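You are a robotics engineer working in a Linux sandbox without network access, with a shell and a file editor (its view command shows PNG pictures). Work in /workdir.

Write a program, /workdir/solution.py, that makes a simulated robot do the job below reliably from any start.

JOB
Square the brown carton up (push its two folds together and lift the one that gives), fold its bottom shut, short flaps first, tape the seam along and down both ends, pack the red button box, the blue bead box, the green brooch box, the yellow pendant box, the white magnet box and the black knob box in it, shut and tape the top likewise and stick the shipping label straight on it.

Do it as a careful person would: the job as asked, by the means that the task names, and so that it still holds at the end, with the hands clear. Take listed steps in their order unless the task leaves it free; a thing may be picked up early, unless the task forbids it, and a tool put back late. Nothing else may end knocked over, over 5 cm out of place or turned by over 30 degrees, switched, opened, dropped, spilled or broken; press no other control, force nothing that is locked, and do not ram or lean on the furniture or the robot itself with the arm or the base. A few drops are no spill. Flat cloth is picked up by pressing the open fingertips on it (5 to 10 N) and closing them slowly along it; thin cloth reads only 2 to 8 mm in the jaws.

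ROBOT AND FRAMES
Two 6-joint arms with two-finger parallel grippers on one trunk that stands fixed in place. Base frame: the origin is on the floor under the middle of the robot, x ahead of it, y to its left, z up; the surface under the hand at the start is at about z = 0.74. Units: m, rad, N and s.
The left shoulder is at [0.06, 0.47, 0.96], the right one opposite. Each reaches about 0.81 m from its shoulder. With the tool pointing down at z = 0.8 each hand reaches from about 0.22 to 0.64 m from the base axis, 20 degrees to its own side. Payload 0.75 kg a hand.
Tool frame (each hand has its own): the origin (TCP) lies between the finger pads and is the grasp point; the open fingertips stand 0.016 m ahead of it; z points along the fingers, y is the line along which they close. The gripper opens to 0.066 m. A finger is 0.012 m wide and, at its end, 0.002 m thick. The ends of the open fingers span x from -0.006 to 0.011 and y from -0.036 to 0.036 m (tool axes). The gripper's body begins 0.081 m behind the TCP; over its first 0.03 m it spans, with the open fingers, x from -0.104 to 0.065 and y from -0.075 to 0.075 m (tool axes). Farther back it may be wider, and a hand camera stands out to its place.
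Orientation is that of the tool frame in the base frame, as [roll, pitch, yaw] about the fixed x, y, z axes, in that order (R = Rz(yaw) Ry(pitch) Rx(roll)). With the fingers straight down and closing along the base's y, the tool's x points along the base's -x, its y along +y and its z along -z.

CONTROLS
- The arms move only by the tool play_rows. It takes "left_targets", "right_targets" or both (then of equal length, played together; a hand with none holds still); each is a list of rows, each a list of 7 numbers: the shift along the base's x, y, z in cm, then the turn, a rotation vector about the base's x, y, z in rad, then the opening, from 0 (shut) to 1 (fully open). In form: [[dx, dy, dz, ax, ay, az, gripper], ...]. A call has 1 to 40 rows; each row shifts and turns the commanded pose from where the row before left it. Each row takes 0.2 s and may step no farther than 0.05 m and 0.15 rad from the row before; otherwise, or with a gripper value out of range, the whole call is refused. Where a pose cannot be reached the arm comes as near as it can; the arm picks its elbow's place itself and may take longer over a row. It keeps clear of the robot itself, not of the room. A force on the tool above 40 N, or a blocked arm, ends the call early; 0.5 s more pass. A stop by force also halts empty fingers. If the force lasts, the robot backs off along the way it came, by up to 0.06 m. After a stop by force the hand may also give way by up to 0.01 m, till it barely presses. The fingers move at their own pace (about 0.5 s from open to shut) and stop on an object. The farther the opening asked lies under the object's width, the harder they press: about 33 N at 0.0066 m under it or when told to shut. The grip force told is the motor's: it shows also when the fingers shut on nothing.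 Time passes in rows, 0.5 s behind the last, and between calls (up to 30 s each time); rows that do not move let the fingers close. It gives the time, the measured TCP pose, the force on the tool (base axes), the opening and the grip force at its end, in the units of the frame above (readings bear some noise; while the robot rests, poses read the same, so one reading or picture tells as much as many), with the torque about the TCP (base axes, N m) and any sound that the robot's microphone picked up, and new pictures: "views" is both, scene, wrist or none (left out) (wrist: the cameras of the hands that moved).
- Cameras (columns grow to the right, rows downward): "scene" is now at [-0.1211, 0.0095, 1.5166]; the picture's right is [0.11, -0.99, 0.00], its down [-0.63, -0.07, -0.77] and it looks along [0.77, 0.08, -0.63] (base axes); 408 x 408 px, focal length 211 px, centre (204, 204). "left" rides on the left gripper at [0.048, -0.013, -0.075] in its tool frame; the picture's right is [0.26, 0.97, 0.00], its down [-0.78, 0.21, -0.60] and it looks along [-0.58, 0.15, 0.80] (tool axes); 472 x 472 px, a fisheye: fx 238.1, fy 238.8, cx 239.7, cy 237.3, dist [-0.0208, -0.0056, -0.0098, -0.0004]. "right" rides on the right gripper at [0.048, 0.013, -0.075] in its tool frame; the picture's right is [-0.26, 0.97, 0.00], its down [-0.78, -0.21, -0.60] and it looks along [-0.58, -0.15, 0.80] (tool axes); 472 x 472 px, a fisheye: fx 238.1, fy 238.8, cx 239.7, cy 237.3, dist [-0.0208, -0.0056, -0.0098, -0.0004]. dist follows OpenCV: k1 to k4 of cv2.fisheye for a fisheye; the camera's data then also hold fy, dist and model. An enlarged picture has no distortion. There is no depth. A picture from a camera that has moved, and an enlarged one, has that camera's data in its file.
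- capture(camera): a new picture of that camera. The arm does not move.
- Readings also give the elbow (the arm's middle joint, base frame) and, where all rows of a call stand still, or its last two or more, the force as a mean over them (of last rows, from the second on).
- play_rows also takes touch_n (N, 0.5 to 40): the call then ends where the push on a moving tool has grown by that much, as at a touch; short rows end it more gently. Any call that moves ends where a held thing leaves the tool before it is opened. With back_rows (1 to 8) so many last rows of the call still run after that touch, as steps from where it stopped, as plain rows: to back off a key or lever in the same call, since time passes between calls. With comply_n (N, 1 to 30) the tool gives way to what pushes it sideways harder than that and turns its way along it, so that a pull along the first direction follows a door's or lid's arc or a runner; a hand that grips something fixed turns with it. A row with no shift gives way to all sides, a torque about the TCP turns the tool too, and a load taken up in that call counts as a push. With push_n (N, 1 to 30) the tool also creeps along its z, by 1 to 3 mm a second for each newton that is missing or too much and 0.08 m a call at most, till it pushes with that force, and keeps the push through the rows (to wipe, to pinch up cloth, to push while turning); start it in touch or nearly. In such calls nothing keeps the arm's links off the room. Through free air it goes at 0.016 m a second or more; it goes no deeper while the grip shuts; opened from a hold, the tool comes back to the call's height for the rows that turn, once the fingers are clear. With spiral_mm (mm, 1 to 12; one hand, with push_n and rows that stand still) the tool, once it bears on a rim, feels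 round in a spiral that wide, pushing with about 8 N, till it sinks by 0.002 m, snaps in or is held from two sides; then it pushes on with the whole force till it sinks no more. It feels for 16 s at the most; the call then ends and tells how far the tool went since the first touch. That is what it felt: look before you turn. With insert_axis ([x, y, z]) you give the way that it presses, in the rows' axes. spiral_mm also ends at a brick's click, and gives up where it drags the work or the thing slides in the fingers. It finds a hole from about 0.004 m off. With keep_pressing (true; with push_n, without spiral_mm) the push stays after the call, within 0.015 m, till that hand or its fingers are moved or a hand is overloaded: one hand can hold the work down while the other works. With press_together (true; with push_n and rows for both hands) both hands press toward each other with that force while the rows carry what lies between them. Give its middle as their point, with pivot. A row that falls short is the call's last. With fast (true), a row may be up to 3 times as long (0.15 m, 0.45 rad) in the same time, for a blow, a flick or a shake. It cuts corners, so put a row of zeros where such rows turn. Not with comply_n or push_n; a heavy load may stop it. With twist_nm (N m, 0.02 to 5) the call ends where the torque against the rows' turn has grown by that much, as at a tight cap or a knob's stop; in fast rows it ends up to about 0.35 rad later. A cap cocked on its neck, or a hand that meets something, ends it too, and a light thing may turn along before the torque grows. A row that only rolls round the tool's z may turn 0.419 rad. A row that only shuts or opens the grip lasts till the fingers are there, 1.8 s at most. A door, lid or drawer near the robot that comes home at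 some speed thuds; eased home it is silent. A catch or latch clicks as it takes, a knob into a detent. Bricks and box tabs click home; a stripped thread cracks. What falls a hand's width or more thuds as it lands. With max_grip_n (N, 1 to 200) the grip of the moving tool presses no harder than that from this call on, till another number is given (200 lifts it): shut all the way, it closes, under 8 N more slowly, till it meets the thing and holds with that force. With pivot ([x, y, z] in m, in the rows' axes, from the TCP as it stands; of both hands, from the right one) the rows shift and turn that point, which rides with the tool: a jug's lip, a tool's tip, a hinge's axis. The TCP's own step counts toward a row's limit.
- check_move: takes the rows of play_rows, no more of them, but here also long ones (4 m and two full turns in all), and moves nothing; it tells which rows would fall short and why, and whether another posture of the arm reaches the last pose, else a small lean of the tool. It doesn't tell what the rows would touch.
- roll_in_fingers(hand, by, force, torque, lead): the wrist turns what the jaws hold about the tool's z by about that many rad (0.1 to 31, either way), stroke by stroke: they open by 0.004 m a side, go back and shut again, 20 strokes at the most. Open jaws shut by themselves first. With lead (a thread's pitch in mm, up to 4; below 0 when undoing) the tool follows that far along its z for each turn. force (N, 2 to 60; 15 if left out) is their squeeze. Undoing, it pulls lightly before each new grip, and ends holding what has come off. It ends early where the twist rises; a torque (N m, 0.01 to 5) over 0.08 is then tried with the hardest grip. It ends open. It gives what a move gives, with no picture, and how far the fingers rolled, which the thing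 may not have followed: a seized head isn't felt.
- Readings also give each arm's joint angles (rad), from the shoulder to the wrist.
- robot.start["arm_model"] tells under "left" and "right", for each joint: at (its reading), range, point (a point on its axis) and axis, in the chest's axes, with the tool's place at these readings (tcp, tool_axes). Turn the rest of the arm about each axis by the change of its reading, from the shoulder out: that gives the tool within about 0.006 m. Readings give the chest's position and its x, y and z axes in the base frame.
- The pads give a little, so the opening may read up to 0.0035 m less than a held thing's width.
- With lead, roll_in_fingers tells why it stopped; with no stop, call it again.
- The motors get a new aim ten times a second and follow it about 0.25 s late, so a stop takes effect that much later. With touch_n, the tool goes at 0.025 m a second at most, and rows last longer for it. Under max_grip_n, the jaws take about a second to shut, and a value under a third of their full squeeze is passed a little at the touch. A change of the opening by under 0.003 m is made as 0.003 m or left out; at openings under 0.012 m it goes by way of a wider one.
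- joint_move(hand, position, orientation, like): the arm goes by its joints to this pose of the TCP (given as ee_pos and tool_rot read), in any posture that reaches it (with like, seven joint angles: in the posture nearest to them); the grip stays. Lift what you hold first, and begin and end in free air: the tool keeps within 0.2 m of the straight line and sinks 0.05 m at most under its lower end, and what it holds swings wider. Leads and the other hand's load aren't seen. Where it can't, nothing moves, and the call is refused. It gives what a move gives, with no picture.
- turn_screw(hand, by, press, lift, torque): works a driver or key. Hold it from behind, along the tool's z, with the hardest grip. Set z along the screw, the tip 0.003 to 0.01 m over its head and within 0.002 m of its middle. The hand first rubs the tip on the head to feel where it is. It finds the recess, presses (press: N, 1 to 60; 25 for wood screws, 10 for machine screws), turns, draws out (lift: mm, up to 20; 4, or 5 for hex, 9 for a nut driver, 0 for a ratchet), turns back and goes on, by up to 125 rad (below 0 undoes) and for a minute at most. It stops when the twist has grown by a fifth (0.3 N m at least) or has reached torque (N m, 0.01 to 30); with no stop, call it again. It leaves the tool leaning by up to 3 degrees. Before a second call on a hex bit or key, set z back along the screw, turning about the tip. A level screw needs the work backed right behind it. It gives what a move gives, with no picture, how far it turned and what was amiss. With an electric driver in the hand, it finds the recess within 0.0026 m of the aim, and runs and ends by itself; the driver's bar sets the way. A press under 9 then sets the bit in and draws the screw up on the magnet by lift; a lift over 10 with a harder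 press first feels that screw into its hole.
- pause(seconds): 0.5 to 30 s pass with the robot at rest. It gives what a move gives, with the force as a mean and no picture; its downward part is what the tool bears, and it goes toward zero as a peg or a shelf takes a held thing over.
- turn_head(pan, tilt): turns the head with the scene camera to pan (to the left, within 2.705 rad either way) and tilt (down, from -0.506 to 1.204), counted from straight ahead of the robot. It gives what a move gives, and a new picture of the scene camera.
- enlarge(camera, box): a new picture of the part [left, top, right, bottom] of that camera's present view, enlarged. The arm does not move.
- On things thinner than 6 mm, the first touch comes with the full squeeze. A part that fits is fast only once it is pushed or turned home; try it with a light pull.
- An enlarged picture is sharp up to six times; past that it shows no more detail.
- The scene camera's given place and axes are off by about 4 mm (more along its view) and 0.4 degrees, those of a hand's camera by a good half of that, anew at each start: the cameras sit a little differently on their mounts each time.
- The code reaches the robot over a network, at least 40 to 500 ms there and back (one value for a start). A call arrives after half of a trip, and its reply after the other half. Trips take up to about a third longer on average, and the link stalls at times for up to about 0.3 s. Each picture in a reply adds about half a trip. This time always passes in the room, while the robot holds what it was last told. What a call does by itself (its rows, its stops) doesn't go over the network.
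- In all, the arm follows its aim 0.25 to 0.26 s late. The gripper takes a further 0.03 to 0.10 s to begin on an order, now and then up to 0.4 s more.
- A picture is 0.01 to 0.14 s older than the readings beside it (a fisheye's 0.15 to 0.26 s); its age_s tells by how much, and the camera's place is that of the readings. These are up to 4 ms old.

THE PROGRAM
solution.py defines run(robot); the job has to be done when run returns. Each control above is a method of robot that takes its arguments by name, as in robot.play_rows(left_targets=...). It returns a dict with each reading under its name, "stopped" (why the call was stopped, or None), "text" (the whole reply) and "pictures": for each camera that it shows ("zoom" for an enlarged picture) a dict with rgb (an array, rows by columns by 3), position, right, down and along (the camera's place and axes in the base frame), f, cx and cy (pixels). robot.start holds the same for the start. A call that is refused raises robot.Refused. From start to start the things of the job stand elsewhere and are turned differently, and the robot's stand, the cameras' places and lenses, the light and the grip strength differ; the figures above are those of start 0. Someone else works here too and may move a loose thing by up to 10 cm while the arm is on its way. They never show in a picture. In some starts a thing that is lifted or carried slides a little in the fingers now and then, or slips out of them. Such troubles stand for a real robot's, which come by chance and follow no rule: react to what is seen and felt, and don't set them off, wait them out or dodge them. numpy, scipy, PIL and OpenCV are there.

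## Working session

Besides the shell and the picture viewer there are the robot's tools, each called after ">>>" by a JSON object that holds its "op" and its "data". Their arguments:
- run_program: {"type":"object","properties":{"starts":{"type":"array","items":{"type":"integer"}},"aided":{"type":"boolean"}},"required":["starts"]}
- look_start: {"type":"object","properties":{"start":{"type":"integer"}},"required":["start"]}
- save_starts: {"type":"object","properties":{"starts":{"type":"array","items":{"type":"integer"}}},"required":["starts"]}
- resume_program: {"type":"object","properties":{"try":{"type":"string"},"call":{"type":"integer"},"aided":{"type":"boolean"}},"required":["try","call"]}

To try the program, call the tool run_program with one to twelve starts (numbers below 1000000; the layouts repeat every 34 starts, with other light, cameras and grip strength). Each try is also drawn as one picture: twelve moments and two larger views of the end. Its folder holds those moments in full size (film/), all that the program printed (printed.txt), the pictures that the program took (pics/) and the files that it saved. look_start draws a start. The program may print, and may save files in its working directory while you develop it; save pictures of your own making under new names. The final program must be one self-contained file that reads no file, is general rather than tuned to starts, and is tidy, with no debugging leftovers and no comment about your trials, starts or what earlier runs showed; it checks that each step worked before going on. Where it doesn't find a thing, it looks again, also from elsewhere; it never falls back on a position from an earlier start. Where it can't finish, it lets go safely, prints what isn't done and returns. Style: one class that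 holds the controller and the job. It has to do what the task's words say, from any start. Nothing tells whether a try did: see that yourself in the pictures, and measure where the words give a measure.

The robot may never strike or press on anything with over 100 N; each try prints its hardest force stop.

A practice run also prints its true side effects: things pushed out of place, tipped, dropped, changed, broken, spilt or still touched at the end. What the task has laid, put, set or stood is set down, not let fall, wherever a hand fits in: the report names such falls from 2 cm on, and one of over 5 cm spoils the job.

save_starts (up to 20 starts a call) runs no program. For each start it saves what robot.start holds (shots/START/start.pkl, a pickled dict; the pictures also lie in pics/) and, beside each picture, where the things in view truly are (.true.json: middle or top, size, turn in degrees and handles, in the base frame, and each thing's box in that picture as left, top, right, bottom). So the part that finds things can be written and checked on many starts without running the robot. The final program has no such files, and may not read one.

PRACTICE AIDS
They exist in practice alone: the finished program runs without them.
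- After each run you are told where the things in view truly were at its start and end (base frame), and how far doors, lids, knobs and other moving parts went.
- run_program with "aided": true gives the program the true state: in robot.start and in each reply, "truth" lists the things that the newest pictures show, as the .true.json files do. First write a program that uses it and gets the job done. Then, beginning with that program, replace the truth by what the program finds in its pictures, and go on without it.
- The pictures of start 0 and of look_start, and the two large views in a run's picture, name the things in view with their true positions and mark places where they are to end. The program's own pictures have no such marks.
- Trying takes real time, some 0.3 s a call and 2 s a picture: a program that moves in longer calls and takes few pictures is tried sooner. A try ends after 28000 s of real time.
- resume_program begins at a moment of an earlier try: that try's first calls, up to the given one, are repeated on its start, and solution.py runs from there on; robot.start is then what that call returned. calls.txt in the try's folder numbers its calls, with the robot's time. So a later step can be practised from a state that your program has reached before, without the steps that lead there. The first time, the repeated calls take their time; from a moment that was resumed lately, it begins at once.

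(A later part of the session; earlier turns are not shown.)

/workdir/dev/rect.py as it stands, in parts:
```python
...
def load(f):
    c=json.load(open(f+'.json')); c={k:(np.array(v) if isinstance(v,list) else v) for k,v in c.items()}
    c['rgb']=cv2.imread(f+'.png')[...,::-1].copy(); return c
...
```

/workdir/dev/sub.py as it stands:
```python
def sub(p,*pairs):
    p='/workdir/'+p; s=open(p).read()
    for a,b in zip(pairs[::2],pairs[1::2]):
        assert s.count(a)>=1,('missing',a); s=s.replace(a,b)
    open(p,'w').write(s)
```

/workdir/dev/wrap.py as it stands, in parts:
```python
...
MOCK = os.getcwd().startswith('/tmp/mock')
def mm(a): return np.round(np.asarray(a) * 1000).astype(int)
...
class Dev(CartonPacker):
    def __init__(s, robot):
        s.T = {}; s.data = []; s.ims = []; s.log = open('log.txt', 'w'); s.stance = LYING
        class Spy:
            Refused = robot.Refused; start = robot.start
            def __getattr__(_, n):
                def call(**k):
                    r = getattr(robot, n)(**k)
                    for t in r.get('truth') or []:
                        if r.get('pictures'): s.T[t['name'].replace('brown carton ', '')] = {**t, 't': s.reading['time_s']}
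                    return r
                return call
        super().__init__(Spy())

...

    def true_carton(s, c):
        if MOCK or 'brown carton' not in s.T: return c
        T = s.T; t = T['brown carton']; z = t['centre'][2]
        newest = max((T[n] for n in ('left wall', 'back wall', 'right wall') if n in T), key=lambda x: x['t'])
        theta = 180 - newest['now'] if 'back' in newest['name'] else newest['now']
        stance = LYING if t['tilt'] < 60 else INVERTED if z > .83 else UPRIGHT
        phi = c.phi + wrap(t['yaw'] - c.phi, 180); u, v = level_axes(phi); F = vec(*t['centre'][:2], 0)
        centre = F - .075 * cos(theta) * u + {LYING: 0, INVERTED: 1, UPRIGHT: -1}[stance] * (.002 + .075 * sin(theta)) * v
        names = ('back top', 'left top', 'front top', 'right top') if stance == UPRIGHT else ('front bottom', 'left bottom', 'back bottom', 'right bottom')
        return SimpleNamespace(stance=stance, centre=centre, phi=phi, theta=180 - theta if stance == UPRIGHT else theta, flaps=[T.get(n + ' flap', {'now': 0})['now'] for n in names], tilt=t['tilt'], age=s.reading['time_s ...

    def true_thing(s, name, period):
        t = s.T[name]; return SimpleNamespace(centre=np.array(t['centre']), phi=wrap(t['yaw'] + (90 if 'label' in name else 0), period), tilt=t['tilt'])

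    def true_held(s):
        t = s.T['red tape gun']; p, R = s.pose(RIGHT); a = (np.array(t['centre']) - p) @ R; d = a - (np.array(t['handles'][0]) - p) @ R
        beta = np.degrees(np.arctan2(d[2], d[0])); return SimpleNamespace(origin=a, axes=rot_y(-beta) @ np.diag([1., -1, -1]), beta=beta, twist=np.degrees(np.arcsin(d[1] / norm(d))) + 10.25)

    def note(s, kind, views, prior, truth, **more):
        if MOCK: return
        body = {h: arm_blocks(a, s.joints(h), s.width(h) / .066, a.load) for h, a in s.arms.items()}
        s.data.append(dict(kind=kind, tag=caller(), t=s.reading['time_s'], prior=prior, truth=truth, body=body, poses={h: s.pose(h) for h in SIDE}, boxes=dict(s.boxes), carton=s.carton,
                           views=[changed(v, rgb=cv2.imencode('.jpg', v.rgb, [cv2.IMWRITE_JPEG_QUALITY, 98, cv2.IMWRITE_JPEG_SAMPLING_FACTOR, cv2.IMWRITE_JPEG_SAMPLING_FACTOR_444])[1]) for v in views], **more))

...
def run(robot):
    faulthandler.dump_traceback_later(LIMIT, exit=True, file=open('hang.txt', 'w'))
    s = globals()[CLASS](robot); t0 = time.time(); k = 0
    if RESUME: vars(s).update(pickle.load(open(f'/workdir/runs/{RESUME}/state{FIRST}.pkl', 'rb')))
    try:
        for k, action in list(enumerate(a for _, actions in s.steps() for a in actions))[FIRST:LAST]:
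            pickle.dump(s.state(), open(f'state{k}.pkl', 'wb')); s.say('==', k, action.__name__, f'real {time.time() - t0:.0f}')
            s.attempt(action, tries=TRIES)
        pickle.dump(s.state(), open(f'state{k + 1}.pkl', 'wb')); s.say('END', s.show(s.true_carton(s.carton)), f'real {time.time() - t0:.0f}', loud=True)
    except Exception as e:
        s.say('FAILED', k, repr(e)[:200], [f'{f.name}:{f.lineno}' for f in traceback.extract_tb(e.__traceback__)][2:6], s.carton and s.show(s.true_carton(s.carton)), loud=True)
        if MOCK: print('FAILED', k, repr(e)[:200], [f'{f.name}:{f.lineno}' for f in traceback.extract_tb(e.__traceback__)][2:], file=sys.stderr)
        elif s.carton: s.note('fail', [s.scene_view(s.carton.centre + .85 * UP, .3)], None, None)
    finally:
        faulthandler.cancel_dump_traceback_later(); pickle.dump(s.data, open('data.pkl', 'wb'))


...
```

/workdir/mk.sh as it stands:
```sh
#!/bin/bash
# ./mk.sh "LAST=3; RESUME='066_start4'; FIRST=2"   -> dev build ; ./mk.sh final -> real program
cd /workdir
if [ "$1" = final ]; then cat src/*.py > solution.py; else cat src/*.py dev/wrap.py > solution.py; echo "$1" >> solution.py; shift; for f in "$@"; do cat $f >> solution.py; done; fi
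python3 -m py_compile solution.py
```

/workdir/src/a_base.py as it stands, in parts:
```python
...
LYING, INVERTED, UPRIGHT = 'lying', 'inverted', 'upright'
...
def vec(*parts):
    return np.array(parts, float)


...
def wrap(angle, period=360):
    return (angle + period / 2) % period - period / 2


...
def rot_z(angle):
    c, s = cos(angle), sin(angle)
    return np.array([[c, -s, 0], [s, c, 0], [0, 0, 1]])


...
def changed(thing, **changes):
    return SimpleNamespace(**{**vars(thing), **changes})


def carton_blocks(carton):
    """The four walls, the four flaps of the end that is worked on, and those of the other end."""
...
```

>>> {"op": "run_program", "data": {"starts": [4,0], "aided": true}}

```text
start 4: the program ran to its end; ended at 179 s after 143 calls; force stops 0; side effects: none; picture: runs/066_start4/film.png
truly, at the start (base frame, m): red button box middle [0.395, 0.397, 0.769], turned -87.0 degrees; brown carton inside top [0.423, 0.1, 0.818], turned -90.0 degrees; blue bead box middle [0.395, 0.303, 0.769], turned -94.0 degrees; green brooch box middle [0.485, 0.397, 0.769], turned -89.0 degrees; yellow pendant box middle [0.485, 0.303, 0.769], turned -87.0 degrees; white magnet box middle [0.575, 0.397, 0.769], turned -94.0 degrees; black knob box middle [0.575, 0.303, 0.769], turned -89.0 degrees; shipping label middle [0.5, -0.407, 0.827], turned -90.0 degrees; brown carton back bottom flap middle [0.379, -0.05, 0.751], turned to 0.0 degrees (shut 90.0, open 0.0); brown carton front bottom flap middle [0.379, 0.1, 0.742], turned to 0.0 degrees (shut 90.0, open 0.0); brown carton left bottom flap middle [0.383, 0.13, 0.748], turned to 0.0 degrees (shut 90.0, open 0.0); brown carton back wall middle [0.466, -0.05, 0.751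], turned to 178.0 degrees (shut 90.0, open 0.0); brown carton left wall middle [0.465, 0.13, 0.748], turned to 2.0 degrees (shut 90.0, open 0.0); brown carton back top flap middle [0.552, -0.05, 0.751], turned to 0.0 degrees (shut 90.0, open 0.0); brown carton front top flap middle [0.552, 0.1, 0.742], turned to 0.0 degrees (shut 90.0, open 0.0); brown carton left top flap middle [0.548, 0.13, 0.748], turned to 0.0 degrees (shut 90.0, open 0.0)
truly, at the end (base frame, m): red button box middle [0.395, 0.397, 0.769], turned -87.0 degrees; brown carton inside top [0.561, 0.098, 0.818], turned -90.0 degrees; blue bead box middle [0.395, 0.303, 0.769], turned -94.0 degrees; green brooch box middle [0.485, 0.397, 0.769], turned -89.0 degrees; yellow pendant box middle [0.485, 0.303, 0.769], turned -87.0 degrees; white magnet box middle [0.575, 0.397, 0.769], turned -94.0 degrees; black knob box middle [0.575, 0.303, 0.769], turned -89.0 degrees; shipping label middle [0.5, -0.407, 0.827], turned -90.0 degrees; brown carton left bottom flap middle [0.521, 0.128, 0.748], turned to 0.3 degrees (shut 90.0, open 0.0); brown carton back bottom flap middle [0.517, -0.052, 0.751], turned to 0.4 degrees (shut 90.0, open 0.0); brown carton right bottom flap middle [0.521, -0.083, 0.744], turned to -0.0 degrees (shut 90.0, open 0.0); brown carton front bottom flap middle [0.517, 0.097, 0.742], turned to 0.1 degrees (shut 90.0, open 0.0); brown carton left wall middle [0.603, 0.128, 0.748], turned to 2.0 degrees (shut 90.0, open 0.0); brown carton right wall middle [0.604, -0.083, 0.744], turned to 2.0 degrees (shut 90.0, open 0.0); brown carton back wall middle [0.604, -0.052, 0.751], turned to 178.0 degrees (shut 90.0, open 0.0); red tape gun middle [0.504, -0.26, 0.781], turned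 0.0 degrees
truly, parts that move: brown carton back bottom flap turns from 90 (shut) to 0 (open) degrees: 0 at the start, 0 to 0.5 on the way, 0.4 at the end; brown carton front bottom flap turns from 90 (shut) to 0 (open) degrees: 0 at the start, 0 to 0.1 on the way, 0.1 at the end; brown carton left bottom flap turns from 90 (shut) to 0 (open) degrees: 0 at the start, 0 to 0.4 on the way, 0.3 at the end; brown carton back wall turns from 90 (shut) to 0 (open) degrees: 178 at the start, 178 to 178 on the way, 178 at the end; brown carton left wall turns from 90 (shut) to 0 (open) degrees: 2 at the start, 2 to 2 on the way, 2 at the end; brown carton back top flap turns from 90 (shut) to 0 (open) degrees: 0 at the start, 0 to 0.5 on the way, 0.4 at the end; brown carton front top flap turns from 90 (shut) to 0 (open) degrees: 0 at the start, 0 to 0.1 on the way, 0.1 at the end; brown carton left top flap turns from 90 (shut) to 0 (open) degrees: 0 at the start, 0 to 0.3 on the way, 0.2 at the end
t179 FAILED 2 RuntimeError('the carton does not open') ['square_up:754'] lyi [394  31] phi89 th2 f[0 0 0 0] tilt0 age32

start 0: the program ran to its end; ended at 211 s after 142 calls; force stops 0; side effects: none; picture: runs/066_start0/film.png
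truly, at the start (base frame, m): red button box middle [0.393, 0.474, 0.769], turned -82.0 degrees; brown carton inside top [0.462, 0.195, 0.818], turned -105.0 degrees; blue bead box middle [0.402, 0.381, 0.769], turned -89.0 degrees; green brooch box middle [0.483, 0.483, 0.769], turned -84.0 degrees; yellow pendant box middle [0.492, 0.389, 0.769], turned -82.0 degrees; white magnet box middle [0.572, 0.491, 0.769], turned -89.0 degrees; black knob box middle [0.581, 0.398, 0.769], turned -84.0 degrees; shipping label middle [0.493, -0.32, 0.827], turned -87.0 degrees; brown carton back bottom flap middle [0.381, 0.062, 0.751], turned to 0.0 degrees (shut 90.0, open 0.0); brown carton back wall middle [0.464, 0.039, 0.751], turned to 178.0 degrees (shut 90.0, open 0.0); brown carton front bottom flap middle [0.419, 0.206, 0.742], turned to 0.0 degrees (shut 90.0, open 0.0); brown carton left bottom flap middle [0.431, 0.234, 0.748], turned to 0.0 degrees (shut 90.0, open 0.0); order board middle [0.487, 0.436, 0.746], turned -85.0 degrees; brown carton back top flap middle [0.548, 0.017, 0.751], turned to 0.0 degrees (shut 90.0, open 0.0); brown carton left wall middle [0.511, 0.213, 0.748], turned to 2.0 degrees (shut 90.0, open 0.0); red tape gun middle [0.49, -0.173, 0.781], turned 3.0 degrees
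truly, at the end (base frame, m): red button box middle [0.393, 0.474, 0.769], turned -82.0 degrees; brown carton inside top [0.569, 0.192, 0.822], turned -131.0 degrees; blue bead box middle [0.402, 0.381, 0.769], turned -89.0 degrees; green brooch box middle [0.483, 0.483, 0.769], turned -84.0 degrees; yellow pendant box middle [0.492, 0.389, 0.769], turned -82.0 degrees; white magnet box middle [0.572, 0.491, 0.769], turned -89.0 degrees; black knob box middle [0.581, 0.398, 0.769], turned -84.0 degrees; shipping label middle [0.493, -0.321, 0.827], turned -88.0 degrees; brown carton right wall middle [0.485, 0.03, 0.742], turned to 2.0 degrees (shut 90.0, open 0.0); brown carton front bottom flap middle [0.537, 0.223, 0.745], turned to -0.0 degrees (shut 90.0, open 0.0); brown carton back wall middle [0.505, 0.053, 0.749], turned to 178.0 degrees (shut 90.0, open 0.0); brown carton right bottom flap middle [0.423, 0.084, 0.742], turned to 0.2 degrees (shut 90.0, open 0.0); brown carton left bottom flap middle [0.56, 0.243, 0.753], turned to 0.4 degrees (shut 90.0, open 0.0); brown carton right top flap middle [0.548, -0.023, 0.742], turned to 0.0 degrees (shut 90.0, open 0.0); brown carton back bottom flap middle [0.439, 0.109, 0.749], turned to 0.0 degrees (shut 90.0, open 0.0); brown carton back top flap middle [0.57, -0.003, 0.749], turned to 0.3 degrees (shut 90.0, open 0.0)
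truly, parts that move: brown carton back bottom flap turns from 90 (shut) to 0 (open) degrees: 0 at the start, 0 to 0 on the way, 0 at the end; brown carton back wall turns from 90 (shut) to 0 (open) degrees: 178 at the start, 178 to 178 on the way, 178 at the end; brown carton front bottom flap turns from 90 (shut) to 0 (open) degrees: 0 at the start, 0 to 0 on the way, -0 at the end; brown carton left bottom flap turns from 90 (shut) to 0 (open) degrees: 0 at the start, 0 to 0.5 on the way, 0.4 at the end; brown carton back top flap turns from 90 (shut) to 0 (open) degrees: 0 at the start, 0 to 0.3 on the way, 0.3 at the end; brown carton left wall turns from 90 (shut) to 0 (open) degrees: 2 at the start, 2 to 2 on the way, 2 at the end; brown carton left top flap turns from 90 (shut) to 0 (open) degrees: 0 at the start, 0 to 0.3 on the way, 0.2 at the end; brown carton front top flap turns from 90 (shut) to 0 (open) degrees: 0 at the start, 0 to 0 on the way, 0 at the end
t210 FAILED 2 RuntimeError('the carton does not open') ['square_up:754'] lyi [425 104] phi103 th2 f[0 0 0 0] tilt0 age108
```

```bash
cd /workdir && grep -v calibrate runs/066_start4/log.txt | cut -c1-150 | head -30; python3 - <<'E'
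import pickle,sys
sys.path.insert(0,'.')
d=pickle.load(open('runs/066_start4/state2.pkl','rb'))
for k,t in d['T'].items():
    if 'box' not in k: print(k,{a:b for a,b in t.items() if a not in('name','box')})
print(d['errors'][6:15],d['errors'][21:30])
E
```

```text
t5 park:613/travel l[ 220  560 1028] e[ 0  0 -2] F[5 1 2] r[ 221 -559 1026] e[ 1  1 -4] F[ 4 -2  5]
t52 park:613/travel l[ 220  561 1030] e[0 1 0] F[5 2 1] r[ 220 -560 1030] e[1 0 0] F[ 5 -2  2]
t52 == 1 survey real 69
t52   LOOK survey:1275/survey lyi [466  25] phi90 th2 f[0 0 0 0] tilt0 age27 off [26  5]
t52 == 2 square_up real 82
t74 slide_flat:673/approach_carton l[463 147 834] e[-3  1  1] F[-7  4  1] r[464 -96 832] e[-2  0 -1] F[-7 -5  1]
t74   LOOK slide_flat:673/approach_carton lyi [466  25] phi90 th2 f[0 0 0 0] tilt0 age0 off [0 0]
t75 slide_flat:674/arrive l[466 146 792] e[ 0  0 -1] F[3 0 3] r[465 -97 794] e[-1  0  1] F[2 2 3]
t78 slide_flat:675/push_both l[456 147 768] e[11 -1 11] F[ 9 -4  4] r[457 -94 772] e[12  0 15] F[10  4  3]
t79 slide_flat:676/move l[448 146 834] e[ 3 -2  1] F[-1  2 -4] r[449 -93 834] e[4 1 1] F[-1  0 -4]
t79   LOOK slide_flat:677/slide_flat lyi [466  25] phi90 th2 f[0 0 0 0] tilt0 age5 off [21 -2]
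t80 slide_flat:673/approach_carton l[466 147 832] e[ 0  1 -1] F[-7  5  1] r[ 465 -100  831] e[-1 -4 -2] F[-8 -6 -1]
t80   LOOK slide_flat:673/approach_carton lyi [466  25] phi90 th2 f[0 0 0 0] tilt0 age6 off [0 0]
t81 slide_flat:674/arrive l[465 148 790] e[-1  2 -3] F[ 3 -2  3] r[466 -93 793] e[0 3 0] F[2 1 3]
t82 slide_flat:674/arrive l[465 146 792] e[-1  0 -1] F[-7  5  0] r[466 -93 797] e[0 3 4] F[ 6  5 -3]
t84 slide_flat:675/push_both l[454 148 769] e[ 9 -1 12] F[ 9 -3  1] r[456 -96 771] e[11 -2 14] F[10  2  5]
t86 slide_flat:676/move l[446 146 837] e[ 1 -3  4] F[-1  1 -5] r[445 -94 832] e[ 0 -1 -1] F[-2 -1 -5]
t86   LOOK slide_flat:677/slide_flat lyi [466  25] phi90 th2 f[0 0 0 0] tilt0 age12 off [21 -2]
t87 slide_flat:673/approach_carton l[466 148 829] e[ 0  1 -4] F[-7  6  1] r[467 -96 830] e[ 1  0 -3] F[-10  -7   1]
t87   LOOK slide_flat:673/approach_carton lyi [466  25] phi90 th2 f[0 0 0 0] tilt0 age13 off [0 0]
t88 slide_flat:674/arrive l[466 148 793] e[0 2 0] F[ 2 -1  2] r[465 -98 792] e[-1 -2 -1] F[3 2 2]
t89 slide_flat:674/arrive l[466 146 794] e[0 0 1] F[-8  5  2] r[467 -97 794] e[ 1 -1  1] F[-8 -6  2]
t92 slide_flat:675/push_both l[456 148 769] e[11  0 12] F[ 9 -3  2] r[454 -94 772] e[ 9 -1 15] F[10  2  4]
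t93 slide_flat:676/move l[446 145 836] e[ 1 -4  3] F[-1  1 -4] r[444 -92 836] e[-1  1  3] F[-2 -2 -3]
t93   LOOK slide_flat:677/slide_flat lyi [466  25] phi90 th2 f[0 0 0 0] tilt0 age19 off [21 -2]
t94 slide_flat:673/approach_carton l[466 147 831] e[ 0  1 -2] F[-8  6  1] r[467 -98 830] e[ 1 -2 -3] F[-8 -6  1]
t94   LOOK slide_flat:673/approach_carton lyi [466  25] phi90 th2 f[0 0 0 0] tilt0 age20 off [0 0]
t95 slide_flat:674/arrive l[466 148 794] e[0 2 1] F[3 0 2] r[465 -94 791] e[-1  2 -2] F[3 2 3]
t96 slide_flat:674/arrive r[467 -98 795] e[ 1 -2  2] F[ 8  6 -3]
t98 slide_flat:675/push_both l[454 146 769] e[ 9 -2 12] F[10 -4  4] r[455 -91 772] e[10  3 15] F[9 4 4]
inside {'top': [0.423, 0.1, 0.818], 'size': [0.198, 0.138], 'yaw': -90.0, 't': 51.5}
shipping label {'centre': [0.5, -0.407, 0.827], 'size': [0.076, 0.114, 0.0], 'yaw': -90.0, 'tilt': 0, 'foot_top_z': [0.826, 0.828], 't': 51.5}
label feeder {'centre': [0.526, -0.407, 0.789], 'size': [0.12, 0.118, 0.075], 'yaw': -90.0, 'tilt': 0, 'foot_top_z': [0.752, 0.827], 't': 51.5}
order board {'centre': [0.485, 0.35, 0.746], 'size': [0.2, 0.28, 0.012], 'yaw': -90.0, 'tilt': 0, 'foot_top_z': [0.74, 0.752], 't': 51.5}
brown carton {'centre': [0.466, 0.1, 0.742], 'size': [0.21, 0.096, 0.004], 'yaw': -90.0, 'tilt': 0, 'foot_top_z': [0.74, 0.743], 't': 24.7}
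back bottom flap {'centre': [0.379, -0.05, 0.751], 'handles': [[0.349, -0.084, 0.751]], 'moves': 'turns', 'axis': [0.0, -1.0, 0.0], 'pivot': [0.417, -0.05, 0.751], 'now': 0.0, 'shut_open': [90.0, 0.0], 't': 44.0}
left bottom flap {'centre': [0.383, 0.13, 0.748], 'handles': [[0.353, 0.106, 0.749]], 'moves': 'turns', 'axis': [0.0, -1.0, 0.03], 'pivot': [0.421, 0.13, 0.748], 'now': 0.0, 'shut_open': [90.0, 0.0], 't': 44.0}
front bottom flap {'centre': [0.379, 0.1, 0.742], 'handles': [[0.349, 0.134, 0.742]], 'moves': 'turns', 'axis': [0.0, 1.0, 0.0], 'pivot': [0.417, 0.1, 0.742], 'now': 0.0, 'shut_open': [90.0, 0.0], 't': 30.6}
back wall {'centre': [0.466, -0.05, 0.751], 'moves': 'turns', 'axis': [-1.0, 0.0, 0.0], 'pivot': [0.466, -0.155, 0.749], 'now': 178.0, 'shut_open': [90.0, 0.0], 't': 44.0}
left wall {'centre': [0.465, 0.13, 0.748], 'moves': 'turns', 'axis': [-1.0, 0.0, 0.0], 'pivot': [0.466, 0.055, 0.749], 'now': 2.0, 'shut_open': [90.0, 0.0], 't': 44.0}
back top flap {'centre': [0.552, -0.05, 0.751], 'handles': [[0.582, -0.05, 0.751]], 'moves': 'turns', 'axis': [0.0, 1.0, 0.0], 'pivot': [0.514, -0.05, 0.751], 'now': 0.0, 'shut_open': [90.0, 0.0], 't': 44.0}
red tape gun {'centre': [0.504, -0.26, 0.781], 'size': [0.307, 0.125, 0.058], 'yaw': 0.0, 'tilt': 0, 'foot_top_z': [0.752, 0.81], 'handles': [[0.41, -0.277, 0.781]], 't': 44.0}
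left top flap {'centre': [0.548, 0.13, 0.748], 'handles': [[0.578, 0.13, 0.748]], 'moves': 'turns', 'axis': [0.0, 1.0, -0.03], 'pivot': [0.51, 0.13, 0.748], 'now': 0.0, 'shut_open': [90.0, 0.0], 't': 44.0}
front top flap {'centre': [0.552, 0.1, 0.742], 'handles': [[0.582, 0.1, 0.742]], 'moves': 'turns', 'axis': [0.0, -1.0, 0.0], 'pivot': [0.514, 0.1, 0.742], 'now': 0.0, 'shut_open': [90.0, 0.0], 't': 16.6}
tape board {'centre': [0.505, -0.335, 0.746], 'size': [0.28, 0.33, 0.012], 'yaw': -90.0, 'tilt': 0, 'foot_top_z': [0.74, 0.752], 't': 24.7}
right bottom flap {'centre': [0.383, -0.08, 0.744], 'handles': [[0.353, -0.056, 0.744]], 'moves': 'turns', 'axis': [0.0, 1.0, -0.03], 'pivot': [0.421, -0.08, 0.744], 'now': -0.0, 'shut_open': [90.0, 0.0], 't': 40.6}
right wall {'centre': [0.466, -0.08, 0.744], 'moves': 'turns', 'axis': [-1.0, 0.0, 0.0], 'pivot': [0.466, -0.005, 0.743], 'now': 2.0, 'shut_open': [90.0, 0.0], 't': 40.6}
[-0.01852451 -0.0080843   0.00680896  0.05846951  0.01906305  0.0063186
  0.00526537  0.00407759 -0.00017693] [ 0.00545222  0.00240346 -0.00731758 -0.00279241 -0.04412684  0.02359244
 -0.00664872 -0.00186227 -0.00078752]
```

```bash
cd /workdir && python3 - <<'E'
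import re
s=open('dev/wrap.py').read()
a=s.index('    def true_carton(s, c):'); b=s.index('    def true_thing')
s=s[:a]+'''    def true_carton(s, c):
        T = {n: t for n, t in s.T.items() if 'wall' in n or 'flap' in n or n == 'brown carton'}
        if MOCK or not T: return c
        last = max(t['n'] for t in T.values()); now = {n: t for n, t in T.items() if t['n'] == last}
        wall = max((t for n, t in T.items() if 'wall' in n), key=lambda x: x['n'])
        theta = 180 - wall['now'] if 'back' in wall['name'] else wall['now']; b = wall['axis'][2]
        stance = LYING if abs(b) < .5 else INVERTED if b > 0 else UPRIGHT
        if wall['n'] != last: stance = c.stance
        sides = ('back', 'left', 'front', 'right') if stance == UPRIGHT else ('front', 'left', 'back', 'right')
        names = ['brown carton' if n == 'front' else n + ' wall' for n in sides] + [f'{n} {e} flap' for e in (('top', 'bottom') if stance == UPRIGHT else ('bottom', 'top')) for n in sides]
        m = SimpleNamespace(stance=stance, centre=np.zeros(3), phi=0, theta=180 - theta if stance == UPRIGHT else theta, flaps=[T.get(n, {'now': 0})['now'] for n in names[4:8]])
        A, B = [], []
        for n, (ce, ax, h) in zip(names, carton_blocks(m)):
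            if n in now:
                if 'flap' in n: A.append(ce - h[1] * ax[:, 1]); B.append(now[n]['pivot'])
                if 'flap' not in n or n in names[4:8] or stance == LYING: A.append(ce); B.append(now[n]['centre'])
        A, B = np.array(A), np.array(B)
        if len(A) < 3: return changed(c, tilt=-1, age=99)
        za, zb = A[:, 0] + 1j * A[:, 1], B[:, 0] + 1j * B[:, 1]
        phi = np.degrees(np.angle(np.vdot(za - za.mean(), zb - zb.mean()))); d = B - A @ rot_z(phi).T; centre = d.mean(0) * vec(1, 1, 0)
        return changed(m, centre=centre, phi=c.phi + wrap(phi - c.phi), tilt=mm(np.abs(d - centre).max(0)), age=s.reading['time_s'] - max(t['t'] for t in T.values()))

'''+s[b:]
s=s.replace("{**t, 't': s.reading['time_s']}","{**t, 't': s.reading['time_s'], 'n': s.count}").replace("                    r = getattr(robot, n)(**k)\n","                    r = getattr(robot, n)(**k); s.count += 1\n").replace("s.T = {}; s.data","s.count = 0; s.T = {}; s.data")
open('dev/wrap.py','w').write(s)
E
grep -n -B1 -A1 enlarge runs/066_start4/calls.txt | sed -n 1,22p | cut -c1-100;  grep -n -B1 enlarge runs/066_start0/calls.txt | sed -n 6,9p | cut -c1-100
```

```text
2-2 6.4 s turn_head
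3:3 6.5 s enlarge
4:4 6.6 s enlarge
5:5 6.7 s enlarge
6:6 6.8 s enlarge
7-7 11.1 s play_rows
--
39-39 51.5 s play_rows
40:40 69.1 s enlarge
41:41 69.2 s enlarge
42:42 69.3 s enlarge
43:43 69.4 s enlarge
44:44 69.5 s enlarge
45-45 74.2 s play_rows
46:46 74.3 s enlarge
47-47 75.3 s play_rows
--
49-49 79.1 s play_rows
50:50 79.2 s enlarge
51-51 80.0 s play_rows
52:52 80.1 s enlarge
53-53 81.1 s play_rows
--
39-39 59.2 s play_rows
40:40 76.7 s enlarge
41:41 77.0 s enlarge
```

```bash
cd /workdir && python3 - <<'E'
import sys; sys.path.insert(0,'dev')
from sub import sub
sub('dev/wrap.py', """    try:
        for k, action""", """    for t in s.T.values(): t.setdefault('n', -1)
    try:
        for k, action""")
E
./mk.sh "LAST=6; RESUME='066_start4'; FIRST=2"
```

```text
(no output)
```

>>> {"op": "resume_program", "data": {"try": "066_start4", "call": 44, "aided": true}}

```text
start 4: the program ran to its end; ended at 170 s after 64 calls; force stops 0; side effects: carton back bottom is still touched; picture: runs/067_start4/film.png
truly, at the start (base frame, m): red button box middle [0.395, 0.397, 0.769], turned -87.0 degrees; brown carton inside top [0.423, 0.1, 0.818], turned -90.0 degrees; blue bead box middle [0.395, 0.303, 0.769], turned -94.0 degrees; green brooch box middle [0.485, 0.397, 0.769], turned -89.0 degrees; yellow pendant box middle [0.485, 0.303, 0.769], turned -87.0 degrees; white magnet box middle [0.575, 0.397, 0.769], turned -94.0 degrees; black knob box middle [0.575, 0.303, 0.769], turned -89.0 degrees; shipping label middle [0.5, -0.407, 0.827], turned -90.0 degrees; brown carton back bottom flap middle [0.379, -0.05, 0.751], turned to 0.0 degrees (shut 90.0, open 0.0); brown carton front bottom flap middle [0.379, 0.1, 0.742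], turned to 0.0 degrees (shut 90.0, open 0.0); brown carton left bottom flap middle [0.383, 0.13, 0.748], turned to 0.0 degrees (shut 90.0, open 0.0); brown carton back wall middle [0.466, -0.05, 0.751], turned to 178.0 degrees (shut 90.0, open 0.0); brown carton left wall middle [0.465, 0.13, 0.748], turned to 2.0 degrees (shut 90.0, open 0.0); brown carton back top flap middle [0.552, -0.05, 0.751], turned to 0.0 degrees (shut 90.0, open 0.0); brown carton front top flap middle [0.552, 0.1, 0.742], turned to 0.0 degrees (shut 90.0, open 0.0); brown carton left top flap middle [0.548, 0.13, 0.748], turned to 0.0 degrees (shut 90.0, open 0.0)
truly, at the end (base frame, m): brown carton middle [0.332, 0.003, 0.873], turned -90.0 degrees; red button box middle [0.395, 0.397, 0.769], turned -87.0 degrees; brown carton inside top [0.408, -0.002, 0.916], turned -90.0 degrees; blue bead box middle [0.395, 0.303, 0.769], turned -94.0 degrees; green brooch box middle [0.485, 0.397, 0.769], turned -89.0 degrees; yellow pendant box middle [0.485, 0.303, 0.769], turned -87.0 degrees; white magnet box middle [0.575, 0.397, 0.769], turned -94.0 degrees; black knob box middle [0.575, 0.303, 0.769], turned -89.0 degrees; shipping label middle [0.5, -0.409, 0.827], turned -90.0 degrees; brown carton back bottom flap middle [0.483, 0.013, 0.963], turned to 0.2 degrees (shut 90.0, open 0.0); brown carton left bottom flap middle [0.407, 0.11, 0.967], turned to 1.2 degrees (shut 90.0, open 0.0); brown carton back wall middle [0.484, 0.021, 0.877], turned to 82.7 degrees (shut 90.0, open 0.0); brown carton right bottom flap middle [0.407, -0.102, 0.947], turned to -0.0 degrees (shut 90.0, open 0.0); brown carton right wall middle [0.408, -0.094, 0.865], turned to 97.3 degrees (shut 90.0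, open 0.0); brown carton front bottom flap middle [0.331, -0.006, 0.959], turned to 0.4 degrees (shut 90.0, open 0.0); brown carton left wall middle [0.408, 0.118, 0.885], turned to 97.3 degrees (shut 90.0, open 0.0)
truly, parts that move: brown carton back bottom flap turns from 90 (shut) to 0 (open) degrees: 0 at the start, -1.7 to 1 on the way, 0.2 at the end; brown carton front bottom flap turns from 90 (shut) to 0 (open) degrees: 0 at the start, 0 to 0.4 on the way, 0.4 at the end; brown carton left bottom flap turns from 90 (shut) to 0 (open) degrees: 0 at the start, 0 to 2.2 on the way, 1.2 at the end; brown carton back wall turns from 90 (shut) to 0 (open) degrees: 178 at the start, 45 to 178 on the way, 82.7 at the end; brown carton left wall turns from 90 (shut) to 0 (open) degrees: 2 at the start, 2 to 135 on the way, 97.3 at the end; brown carton back top flap turns from 90 (shut) to 0 (open) degrees: 0 at the start, 0 to 0.1 on the way, 0.1 at the end; brown carton front top flap turns from 90 (shut) to 0 (open) degrees: 0 at the start, 0 to 0 on the way, 0 at the end; brown carton left top flap turns from 90 (shut) to 0 (open) degrees: 0 at the start, 0 to 0 on the way, 0 at the end
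t170 FAILED 4 RuntimeError('the left flap does not fold') ['fold_flaps:819', 'crease_left_flap:812'] inv [407   8] phi90 th97 f[0 1 0 0] tilt[ 1  5 22] age0
```

```bash
cd /workdir && cut -c1-150 runs/067_start4/log.txt | head -90
```

```text
t70 == 2 square_up real 0
t74 slide_flat:673/approach_carton l[463 148 834] e[-3  2  1] F[-7  5  1] r[464 -96 831] e[-2  0 -2] F[-8 -5  1]
t74   LOOK slide_flat:673/approach_carton lyi [465  25] phi90 th2 f[0 0 0 0] tilt[1 0 1] age0 off [-1  0]
t75 slide_flat:674/arrive l[466 146 792] e[ 1  0 -1] F[ 2 -1  2] r[464 -96 795] e[-1  0  2] F[2 2 3]
t76 slide_flat:674/arrive r[468 -96 792] e[ 2  0 -1] F[-8 -5  2]
t79 slide_flat:675/push_both l[455 147 768] e[10 -2 11] F[10 -2  4] r[457 -95 772] e[12 -1 15] F[11  2  4]
t80 slide_flat:676/move l[445 144 832] e[ 0 -4 -1] F[-2  0 -4] r[446 -92 836] e[1 2 3] F[-1  0 -4]
t80   LOOK slide_flat:677/slide_flat lyi [454  27] phi91 th2 f[0 0 0 0] tilt[1 1 1] age0 off [ 9 -1]
t82 crack_open:701/approach_carton l[452 232 825] e[1 0 1] F[ 6 -4 -2] r[ 454 -179  831] e[-2 -1 -3] F[ 8  5 -2]
t82   LOOK crack_open:701/approach_carton lyi [454  27] phi91 th2 f[0 0 0 0] tilt[1 0 1] age0 off [0 0]
t83 crack_open:703/arrive l[452 235 765] e[ 0  3 -1] F[ 2 -1  2] r[ 457 -177  778] e[1 1 2] F[0 1 5]
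t84 crack_open:703/arrive l[450 232 767] e[-1  0  2] F[ 8 -3 -4] r[ 457 -177  776] e[1 1 1] F[-5 -1  8]
t85 crack_open:705/move l[453 230 758] e[1 0 5] F[-15  12  18] r[ 457 -172  770] e[2 4 7] F[-8 -3 13]
t86 crack_open:705/move l[454 229 759] e[2 5 5] F[-19  15  20] r[ 459 -169  768] e[3 1 5] F[-8 -2 16]
t87 crack_open:705/move l[454 228 759] e[3 8 5] F[-19  18  22] r[ 458 -166  766] e[2 1 3] F[-9 -3 17]
t87 crack_open:705/move l[456 227 758] e[4 9 5] F[-18  19  20] r[ 457 -165  765] e[1 0 2] F[-7 -2 18]
t89 crack_open:706/push l[461 222 758] e[ 9 12  4] F[-13  17  18] r[ 454 -163  759] e[-1 -7 -4] F[-12 -10  20]
t90 crack_open:708/push l[463 218 759] e[11 14  4] F[-4 15 20] r[ 445 -159  764] e[-10 -11 -18] F[ 5  3 -4]
t91 crack_open:708/push l[460 201 759] e[8 5 3] F[ 0  7 14] r[ 445 -158  785] e[-10 -11 -20] F[ 5  4 -5]
t91   LOOK crack_open:713/crack_open lyi [454  12] phi93 th2 f[0 0 0 0] tilt[1 1 1] age0 off [  2 -10]
t93 crack_open:719/move_both l[445 214 823] e[ 2 -3  0] F[-2  1 -5] r[ 457 -205  815] e[ -8 -11 -19] F[-1  0 -4]
t95 step_aside:608/travel l[ 380  292 1017] e[ 0  2 -3] F[ 6 -3  2] r[ 379 -246 1019] e[-1  4 -1] F[6 3 1]
t95   LOOK square_up:753/square_up lyi [452  12] phi95 th2 f[0 0 0 0] tilt[1 0 1] age0 off [-2  0]
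t97 slide_flat:673/approach_carton l[438 131 832] e[-4 -2 -1] F[-5  5  2] r[ 463 -109  833] e[ 0 -1  0] F[-7 -6  1]
t97   LOOK slide_flat:673/approach_carton lyi [453  12] phi95 th2 f[0 0 0 0] tilt[2 1 1] age0 off [0 0]
t98 slide_flat:674/arrive l[446 134 793] e[3 2 0] F[ 2 -2  3] r[ 461 -108  791] e[-1  1 -2] F[1 1 2]
t99 slide_flat:674/arrive l[443 133 791] e[ 0  1 -2] F[ 7 -3 -2] r[ 463 -110  794] e[ 0 -1  1] F[ 4  3 -4]
t102 slide_flat:675/push_both l[448 147 768] e[ 3 -2 11] F[ 6 -4  0] r[452 -95 771] e[ 7 -2 14] F[7 1 2]
t103 slide_flat:676/move l[448 150 836] e[3 2 4] F[-2  0 -3] r[446 -93 837] e[1 0 4] F[-1 -1 -4]
t103   LOOK slide_flat:677/slide_flat lyi [449  26] phi90 th2 f[0 0 0 0] tilt[1 0 1] age0 off [ 4 -2]
t104 crack_open:701/approach_carton l[450 230 825] e[ 0 -1  2] F[ 7 -3 -2] r[ 448 -182  836] e[-1 -3  1] F[ 8  5 -3]
t104   LOOK crack_open:701/approach_carton lyi [449  26] phi90 th2 f[0 0 0 0] tilt[1 0 1] age0 off [0 0]
t106 crack_open:703/arrive l[446 233 763] e[-3  2 -3] F[2 0 2] r[ 447 -181  772] e[-2 -2 -5] F[0 0 2]
t106 crack_open:703/arrive l[449 232 764] e[-1  1 -1] F[-7  3  2] r[ 453 -175  779] e[4 4 2] F[ 0  0 -5]
t108 crack_open:705/move l[451 227 758] e[ 1 -2  5] F[-12   9  14] r[ 446 -176  762] e[-3  1 -3] F[-4 -3  3]
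t108 crack_open:705/move l[453 225 758] e[3 2 5] F[-14  12  13] r[ 449 -172  765] e[ 0 -1  1] F[-6 -4  2]
t109 crack_open:705/move l[454 224 758] e[4 4 5] F[-12  12  12] r[ 448 -169  765] e[ 0 -1  0] F[-8 -4  2]
t110 crack_open:705/move l[455 222 758] e[5 5 4] F[-11  12  13] r[ 448 -165  765] e[0 1 1] F[-7 -5  1]
t111 crack_open:706/push l[456 216 758] e[7 7 4] F[-8 15 13] r[ 449 -158  764] e[ 1 -1  0] F[-6 -6  3]
t112 crack_open:708/push l[459 211 759] e[10  7  4] F[ 4  8 16] r[ 456 -162  781] e[  7 -13  -1] F[ 7 -5 -4]
t114 crack_open:708/push l[459 211 759] e[ 9 16  3] F[-3 20 18] r[ 456 -160  806] e[  7 -12   1] F[ 8 -4 -2]
t115 crack_open:708/push l[463 198 759] e[12 17  3] F[-6 23 15] r[ 457 -160  831] e[  7 -10   4] F[ 7 -4  1]
t115   LOOK crack_open:713/crack_open lyi [457  18] phi89 th30 f[0 0 0 0] tilt[1 1 1] age0 off [-3 -1]
t119 overbend:725/push_both l[466  94 889] e[11  6 11] F[-1 10  0] r[469 -87 904] e[ 14 -14   6] F[ -8 -18   8]
t137 overbend:727/push_both l[457 126 808] e[ 2 -1 -1] F[-5  6  2] r[ 458 -134  902] e[3 0 8] F[6 3 1]
t139 overbend:728/move_both l[458 177 872] e[ 3 -3  2] F[-1  0 -4] r[ 455 -187  993] e[0 0 0] F[-1  0 -3]
t141 step_aside:608/travel l[ 378  287 1017] e[-2 -3 -3] F[ 6 -4  2] r[ 381 -249 1021] e[1 1 1] F[8 4 1]
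t141   LOOK square_up:753/square_up lyi [454   0] phi90 th85 f[0 0 0 0] tilt[1 0 1] age0 off [ -1 -20]
t141 == 3 stand_up real 80
t147 stand_up:763/approach_carton r[298 -83 924] e[-2  0 -1] F[-1 -3  4] w40.0
t147   LOOK stand_up:763/approach_carton lyi [454   0] phi90 th85 f[0 0 0 0] tilt[1 0 1] age0 off [0 0]
t148 stand_up:764/arrive r[315 -76 894] e[ 2 -1 -2] F[-2 -3  4] w40.0
t149 stand_up:764/arrive r[312 -73 897] e[-1  2  2] F[-1 -2 -4] w40.0
t150 stand_up:765/arrive r[363 -48 895] e[ 2 -1  0] F[-3 -6  3] w40.0
t151 stand_up:765/arrive r[360 -45 894] e[-1  2 -1] F[ 0 -3 -1] w40.0
t152 pinch_card:782/grip r[363 -47 897] e[2 0 2] F[ 2  6 -5] w2.2
t158 stand_up:775/move r[490 -30 983] e[ 3 -3  1] F[-13  -9  -4] w2.2
t159 stand_up:776/push r[483 -24 963] e[-3  3  4] F[13 10  3] w2.2
t159   LOOK stand_up:777/stand_up inv [405  20] phi90 th85 f[0 0 0 0] tilt[1 1 3] age0 off [-5  0]
t159 == 4 fold_flaps real 102
t161 crease_left_flap:806/travel l[ 410  181 1040] e[0 1 1] F[-7  3 -3]
t163 crease_left_flap:807/arrive l[409 172 975] e[-1  1  0] F[1 0 3]
t167 crease_left_flap:808/push l[411  84 895] e[1 1 1] F[0 2 6]
t170 crease_left_flap:809/move l[ 411  142 1045] e[1 1 2] F[-1  1 -4]
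t170   LOOK crease_left_flap:810/crease_left_flap inv [407   8] phi90 th97 f[0 1 0 0] tilt[ 1  5 22] age0 off [ 2 -6]
t170 FAILED 4 RuntimeError('the left flap does not fold') ['fold_flaps:819', 'crease_left_flap:812'] inv [407   8] phi90 th97 f[0 1 0 0] tilt[ 1  5 22
```

```bash
cd /workdir && cat > dev/dv.py <<'E'
"""python3 dev/dv.py RUN [indices...] -> v.png of data.pkl views; no indices lists them"""
import sys,pickle,cv2,numpy as np
d=pickle.load(open(f'/workdir/runs/{sys.argv[1]}/data.pkl','rb'))
if len(sys.argv)<3: print(' | '.join(f"{i} {e['kind'][:6]} {e['tag'].split(':')[0]}" for i,e in enumerate(d))); sys.exit()
ims=[cv2.resize(cv2.imdecode(v.rgb,1)[...,::-1],(408,408)) for i in sys.argv[2:] for v in d[int(i)]['views']]
n=min(len(ims),4) if len(ims) not in (5,6,9) else 3
while len(ims)%n: ims.append(ims[0]*0)
cv2.imwrite('/workdir/v.png',np.vstack([np.hstack(ims[i:i+n]) for i in range(0,len(ims),n)]))
E
python3 dev/dv.py 067_start4 -3 -2 -1; grep -n "def shut1" -A28 dev/fold.py | cut -c1-220; grep -n "def stand" -A22 dev/sq.py | cut -c1-220
```

```text
155:def shut1(c,C,phi,zh,a0,lift):
156-    u,v=axes(phi); H=C+.103*u+(zh-.004)*UP
157-    def at(a,r=.05,out=0):
158-        t=a*D; lean=45-15*np.clip((a-60)/60,0,1)
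159-        return tip(H+.005*v+r*(np.cos(t)*UP-np.sin(t)*u)+(np.cos(t)*u+np.sin(t)*UP)*(.004+out),aim(phi+180,lean),1)
160-    c.go(left=at(0,.12,.04),joint=True,say=False); c.go(left=at(0,.055,.025),fix=1,say=False)
161-    c.go(left=[at(a) for a in range(0,136,15)],free=False,step=.012); c.state()
162-    c.go(left=[at(a,.055,.01) for a in(105,75,45)]+[at(10,.12,.01)],say=False); C,phi=lift(c,C,phi); u,v=axes(phi)
163-    H=C-.073*v+zh*UP; R0=aim(phi+180,45); G=tip(H+.066*u-.002*v,R0,0)[0]; E=.075*(np.cos(a0*D)*UP+np.sin(a0*D)*v)
164-    c.go(left=(G+E+.035*UP+.03*u,R0,.6),fix=1,say=False)
165-    c.go(left=[(G+E-.018*UP+.02*u,R0,.6),(G+.05*UP+.015*u,R0,.5),(G+.025*UP,R0,.45),(G,R0,.45)],free=False,step=.012); c.state()
166-    c.go(left=(None,None,0),hold=4,free=False,max_grip_n=200); c.state(); c.zoom(C+zh*UP,.2)
167-    unpinch(c,'right'); K=C-.103*u+(zh-.004)*UP
168-    def at(a,r=.042,out=0):
169-        t=a*D; return tip(K+.015*v+r*(np.cos(t)*UP+np.sin(t)*u)+(.007+out)*(np.sin(t)*UP-np.cos(t)*u),aim(phi,45),.4)
170-    c.go(right=at(0,.12,.04),joint=True,say=False); c.go(right=at(0,.055,.025),fix=1,say=False)
171-    c.go(right=[at(a,.055-.015*a/105) for a in range(0,106,15)],free=False,step=.012); c.state()
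172-    def rot(a):
173-        Q=mat(u*a*D); return (H+Q@(G-H),Q@R0,0)
174-    c.go(left=[rot(a) for a in(10,20,30,40,50)],free=False,step=.012,turn=.08); c.state(); c.zoom(C+zh*UP,.2)
175-    c.go(right=[at(60,.05,.02),at(20,.09,.04)],step=.015,say=False)
176-    K=C+.073*v+zh*UP
177-    def at(a,r=.05,out=0):
178-        t=a*D; P=r*(np.cos(t)*UP-np.sin(t)*v)+(.008+out)*(np.sin(t)*UP+np.cos(t)*v)
179-        if a<0: P=.075*(np.cos(t)*UP-np.sin(t)*v)-.02*UP+(.008+out)*v
180-        return tip(K-.03*u+P,aim(phi,45),0)
181-    a=at(a0,.055,.022); c.go(right=[tip(K-.12*u+.12*UP,aim(phi,45),0),(a[0]+.045*UP-.03*u,None,0),a],fix=1,say=False)
182-    c.go(right=[at(a,.055-.01*max(a,0)/90) for a in np.linspace(a0,100,10)],free=False,step=.012); c.state()
183-    c.go(right=[at(a,.05,.005) for a in(75,45,25)]+[at(15,.1,.03)],say=False)
54:def stand(c,h,M,F,M2,yaw2,lean=15,off=.04):
55-    """M tube centre lying, F centre of the upper flap; pinch it and stand the tube at M2"""
56-    s=SG[h]; G=F+V(-.008,-s*off,0); R0=Ry(-90*D)@aim(90*s,lean)
57-    c.one(h,(G-.07*R0[:,2]+V(0,0,.05),R0,.6),joint=True,say=False)
58-    c.one(h,(G-.05*R0[:,2],R0,.6),fix=1,say=False); c.one(h,(G,R0,.6),fix=1)
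59-    c.one(h,(None,None,0),hold=4,free=False); c.state()
60-    W=[]
61-    for t in np.linspace(0,1,7)[1:]:
62-        Q=Rz(yaw2*t*D)@Ry(95*D*t); Mt=M+(M2-M)*t; Mt[2]=.74+.075*np.cos(t*np.pi/2)+.123*np.sin(t*np.pi/2)+.025*min(1,3*t)
63-        W.append((Mt+Q@(G-M),Q@R0,0))
64-    c.one(h,W,step=.015,turn=.08); c.state(); c.zoom(M2,.25)
65-    Q=Rz(yaw2*D)@Ry(90*D); P=V(M2[0],M2[1],.861)+Q@(G-M)
66-    c.one(h,(P,Q@R0,0),step=.008,free=False); c.one(h,(None,None,.6),hold=3,free=False,say=False)
67-    c.one(h,(P-.06*(Q@R0)[:,2],None,.6),say=False); c.state(); c.zoom(M2,.25)
```

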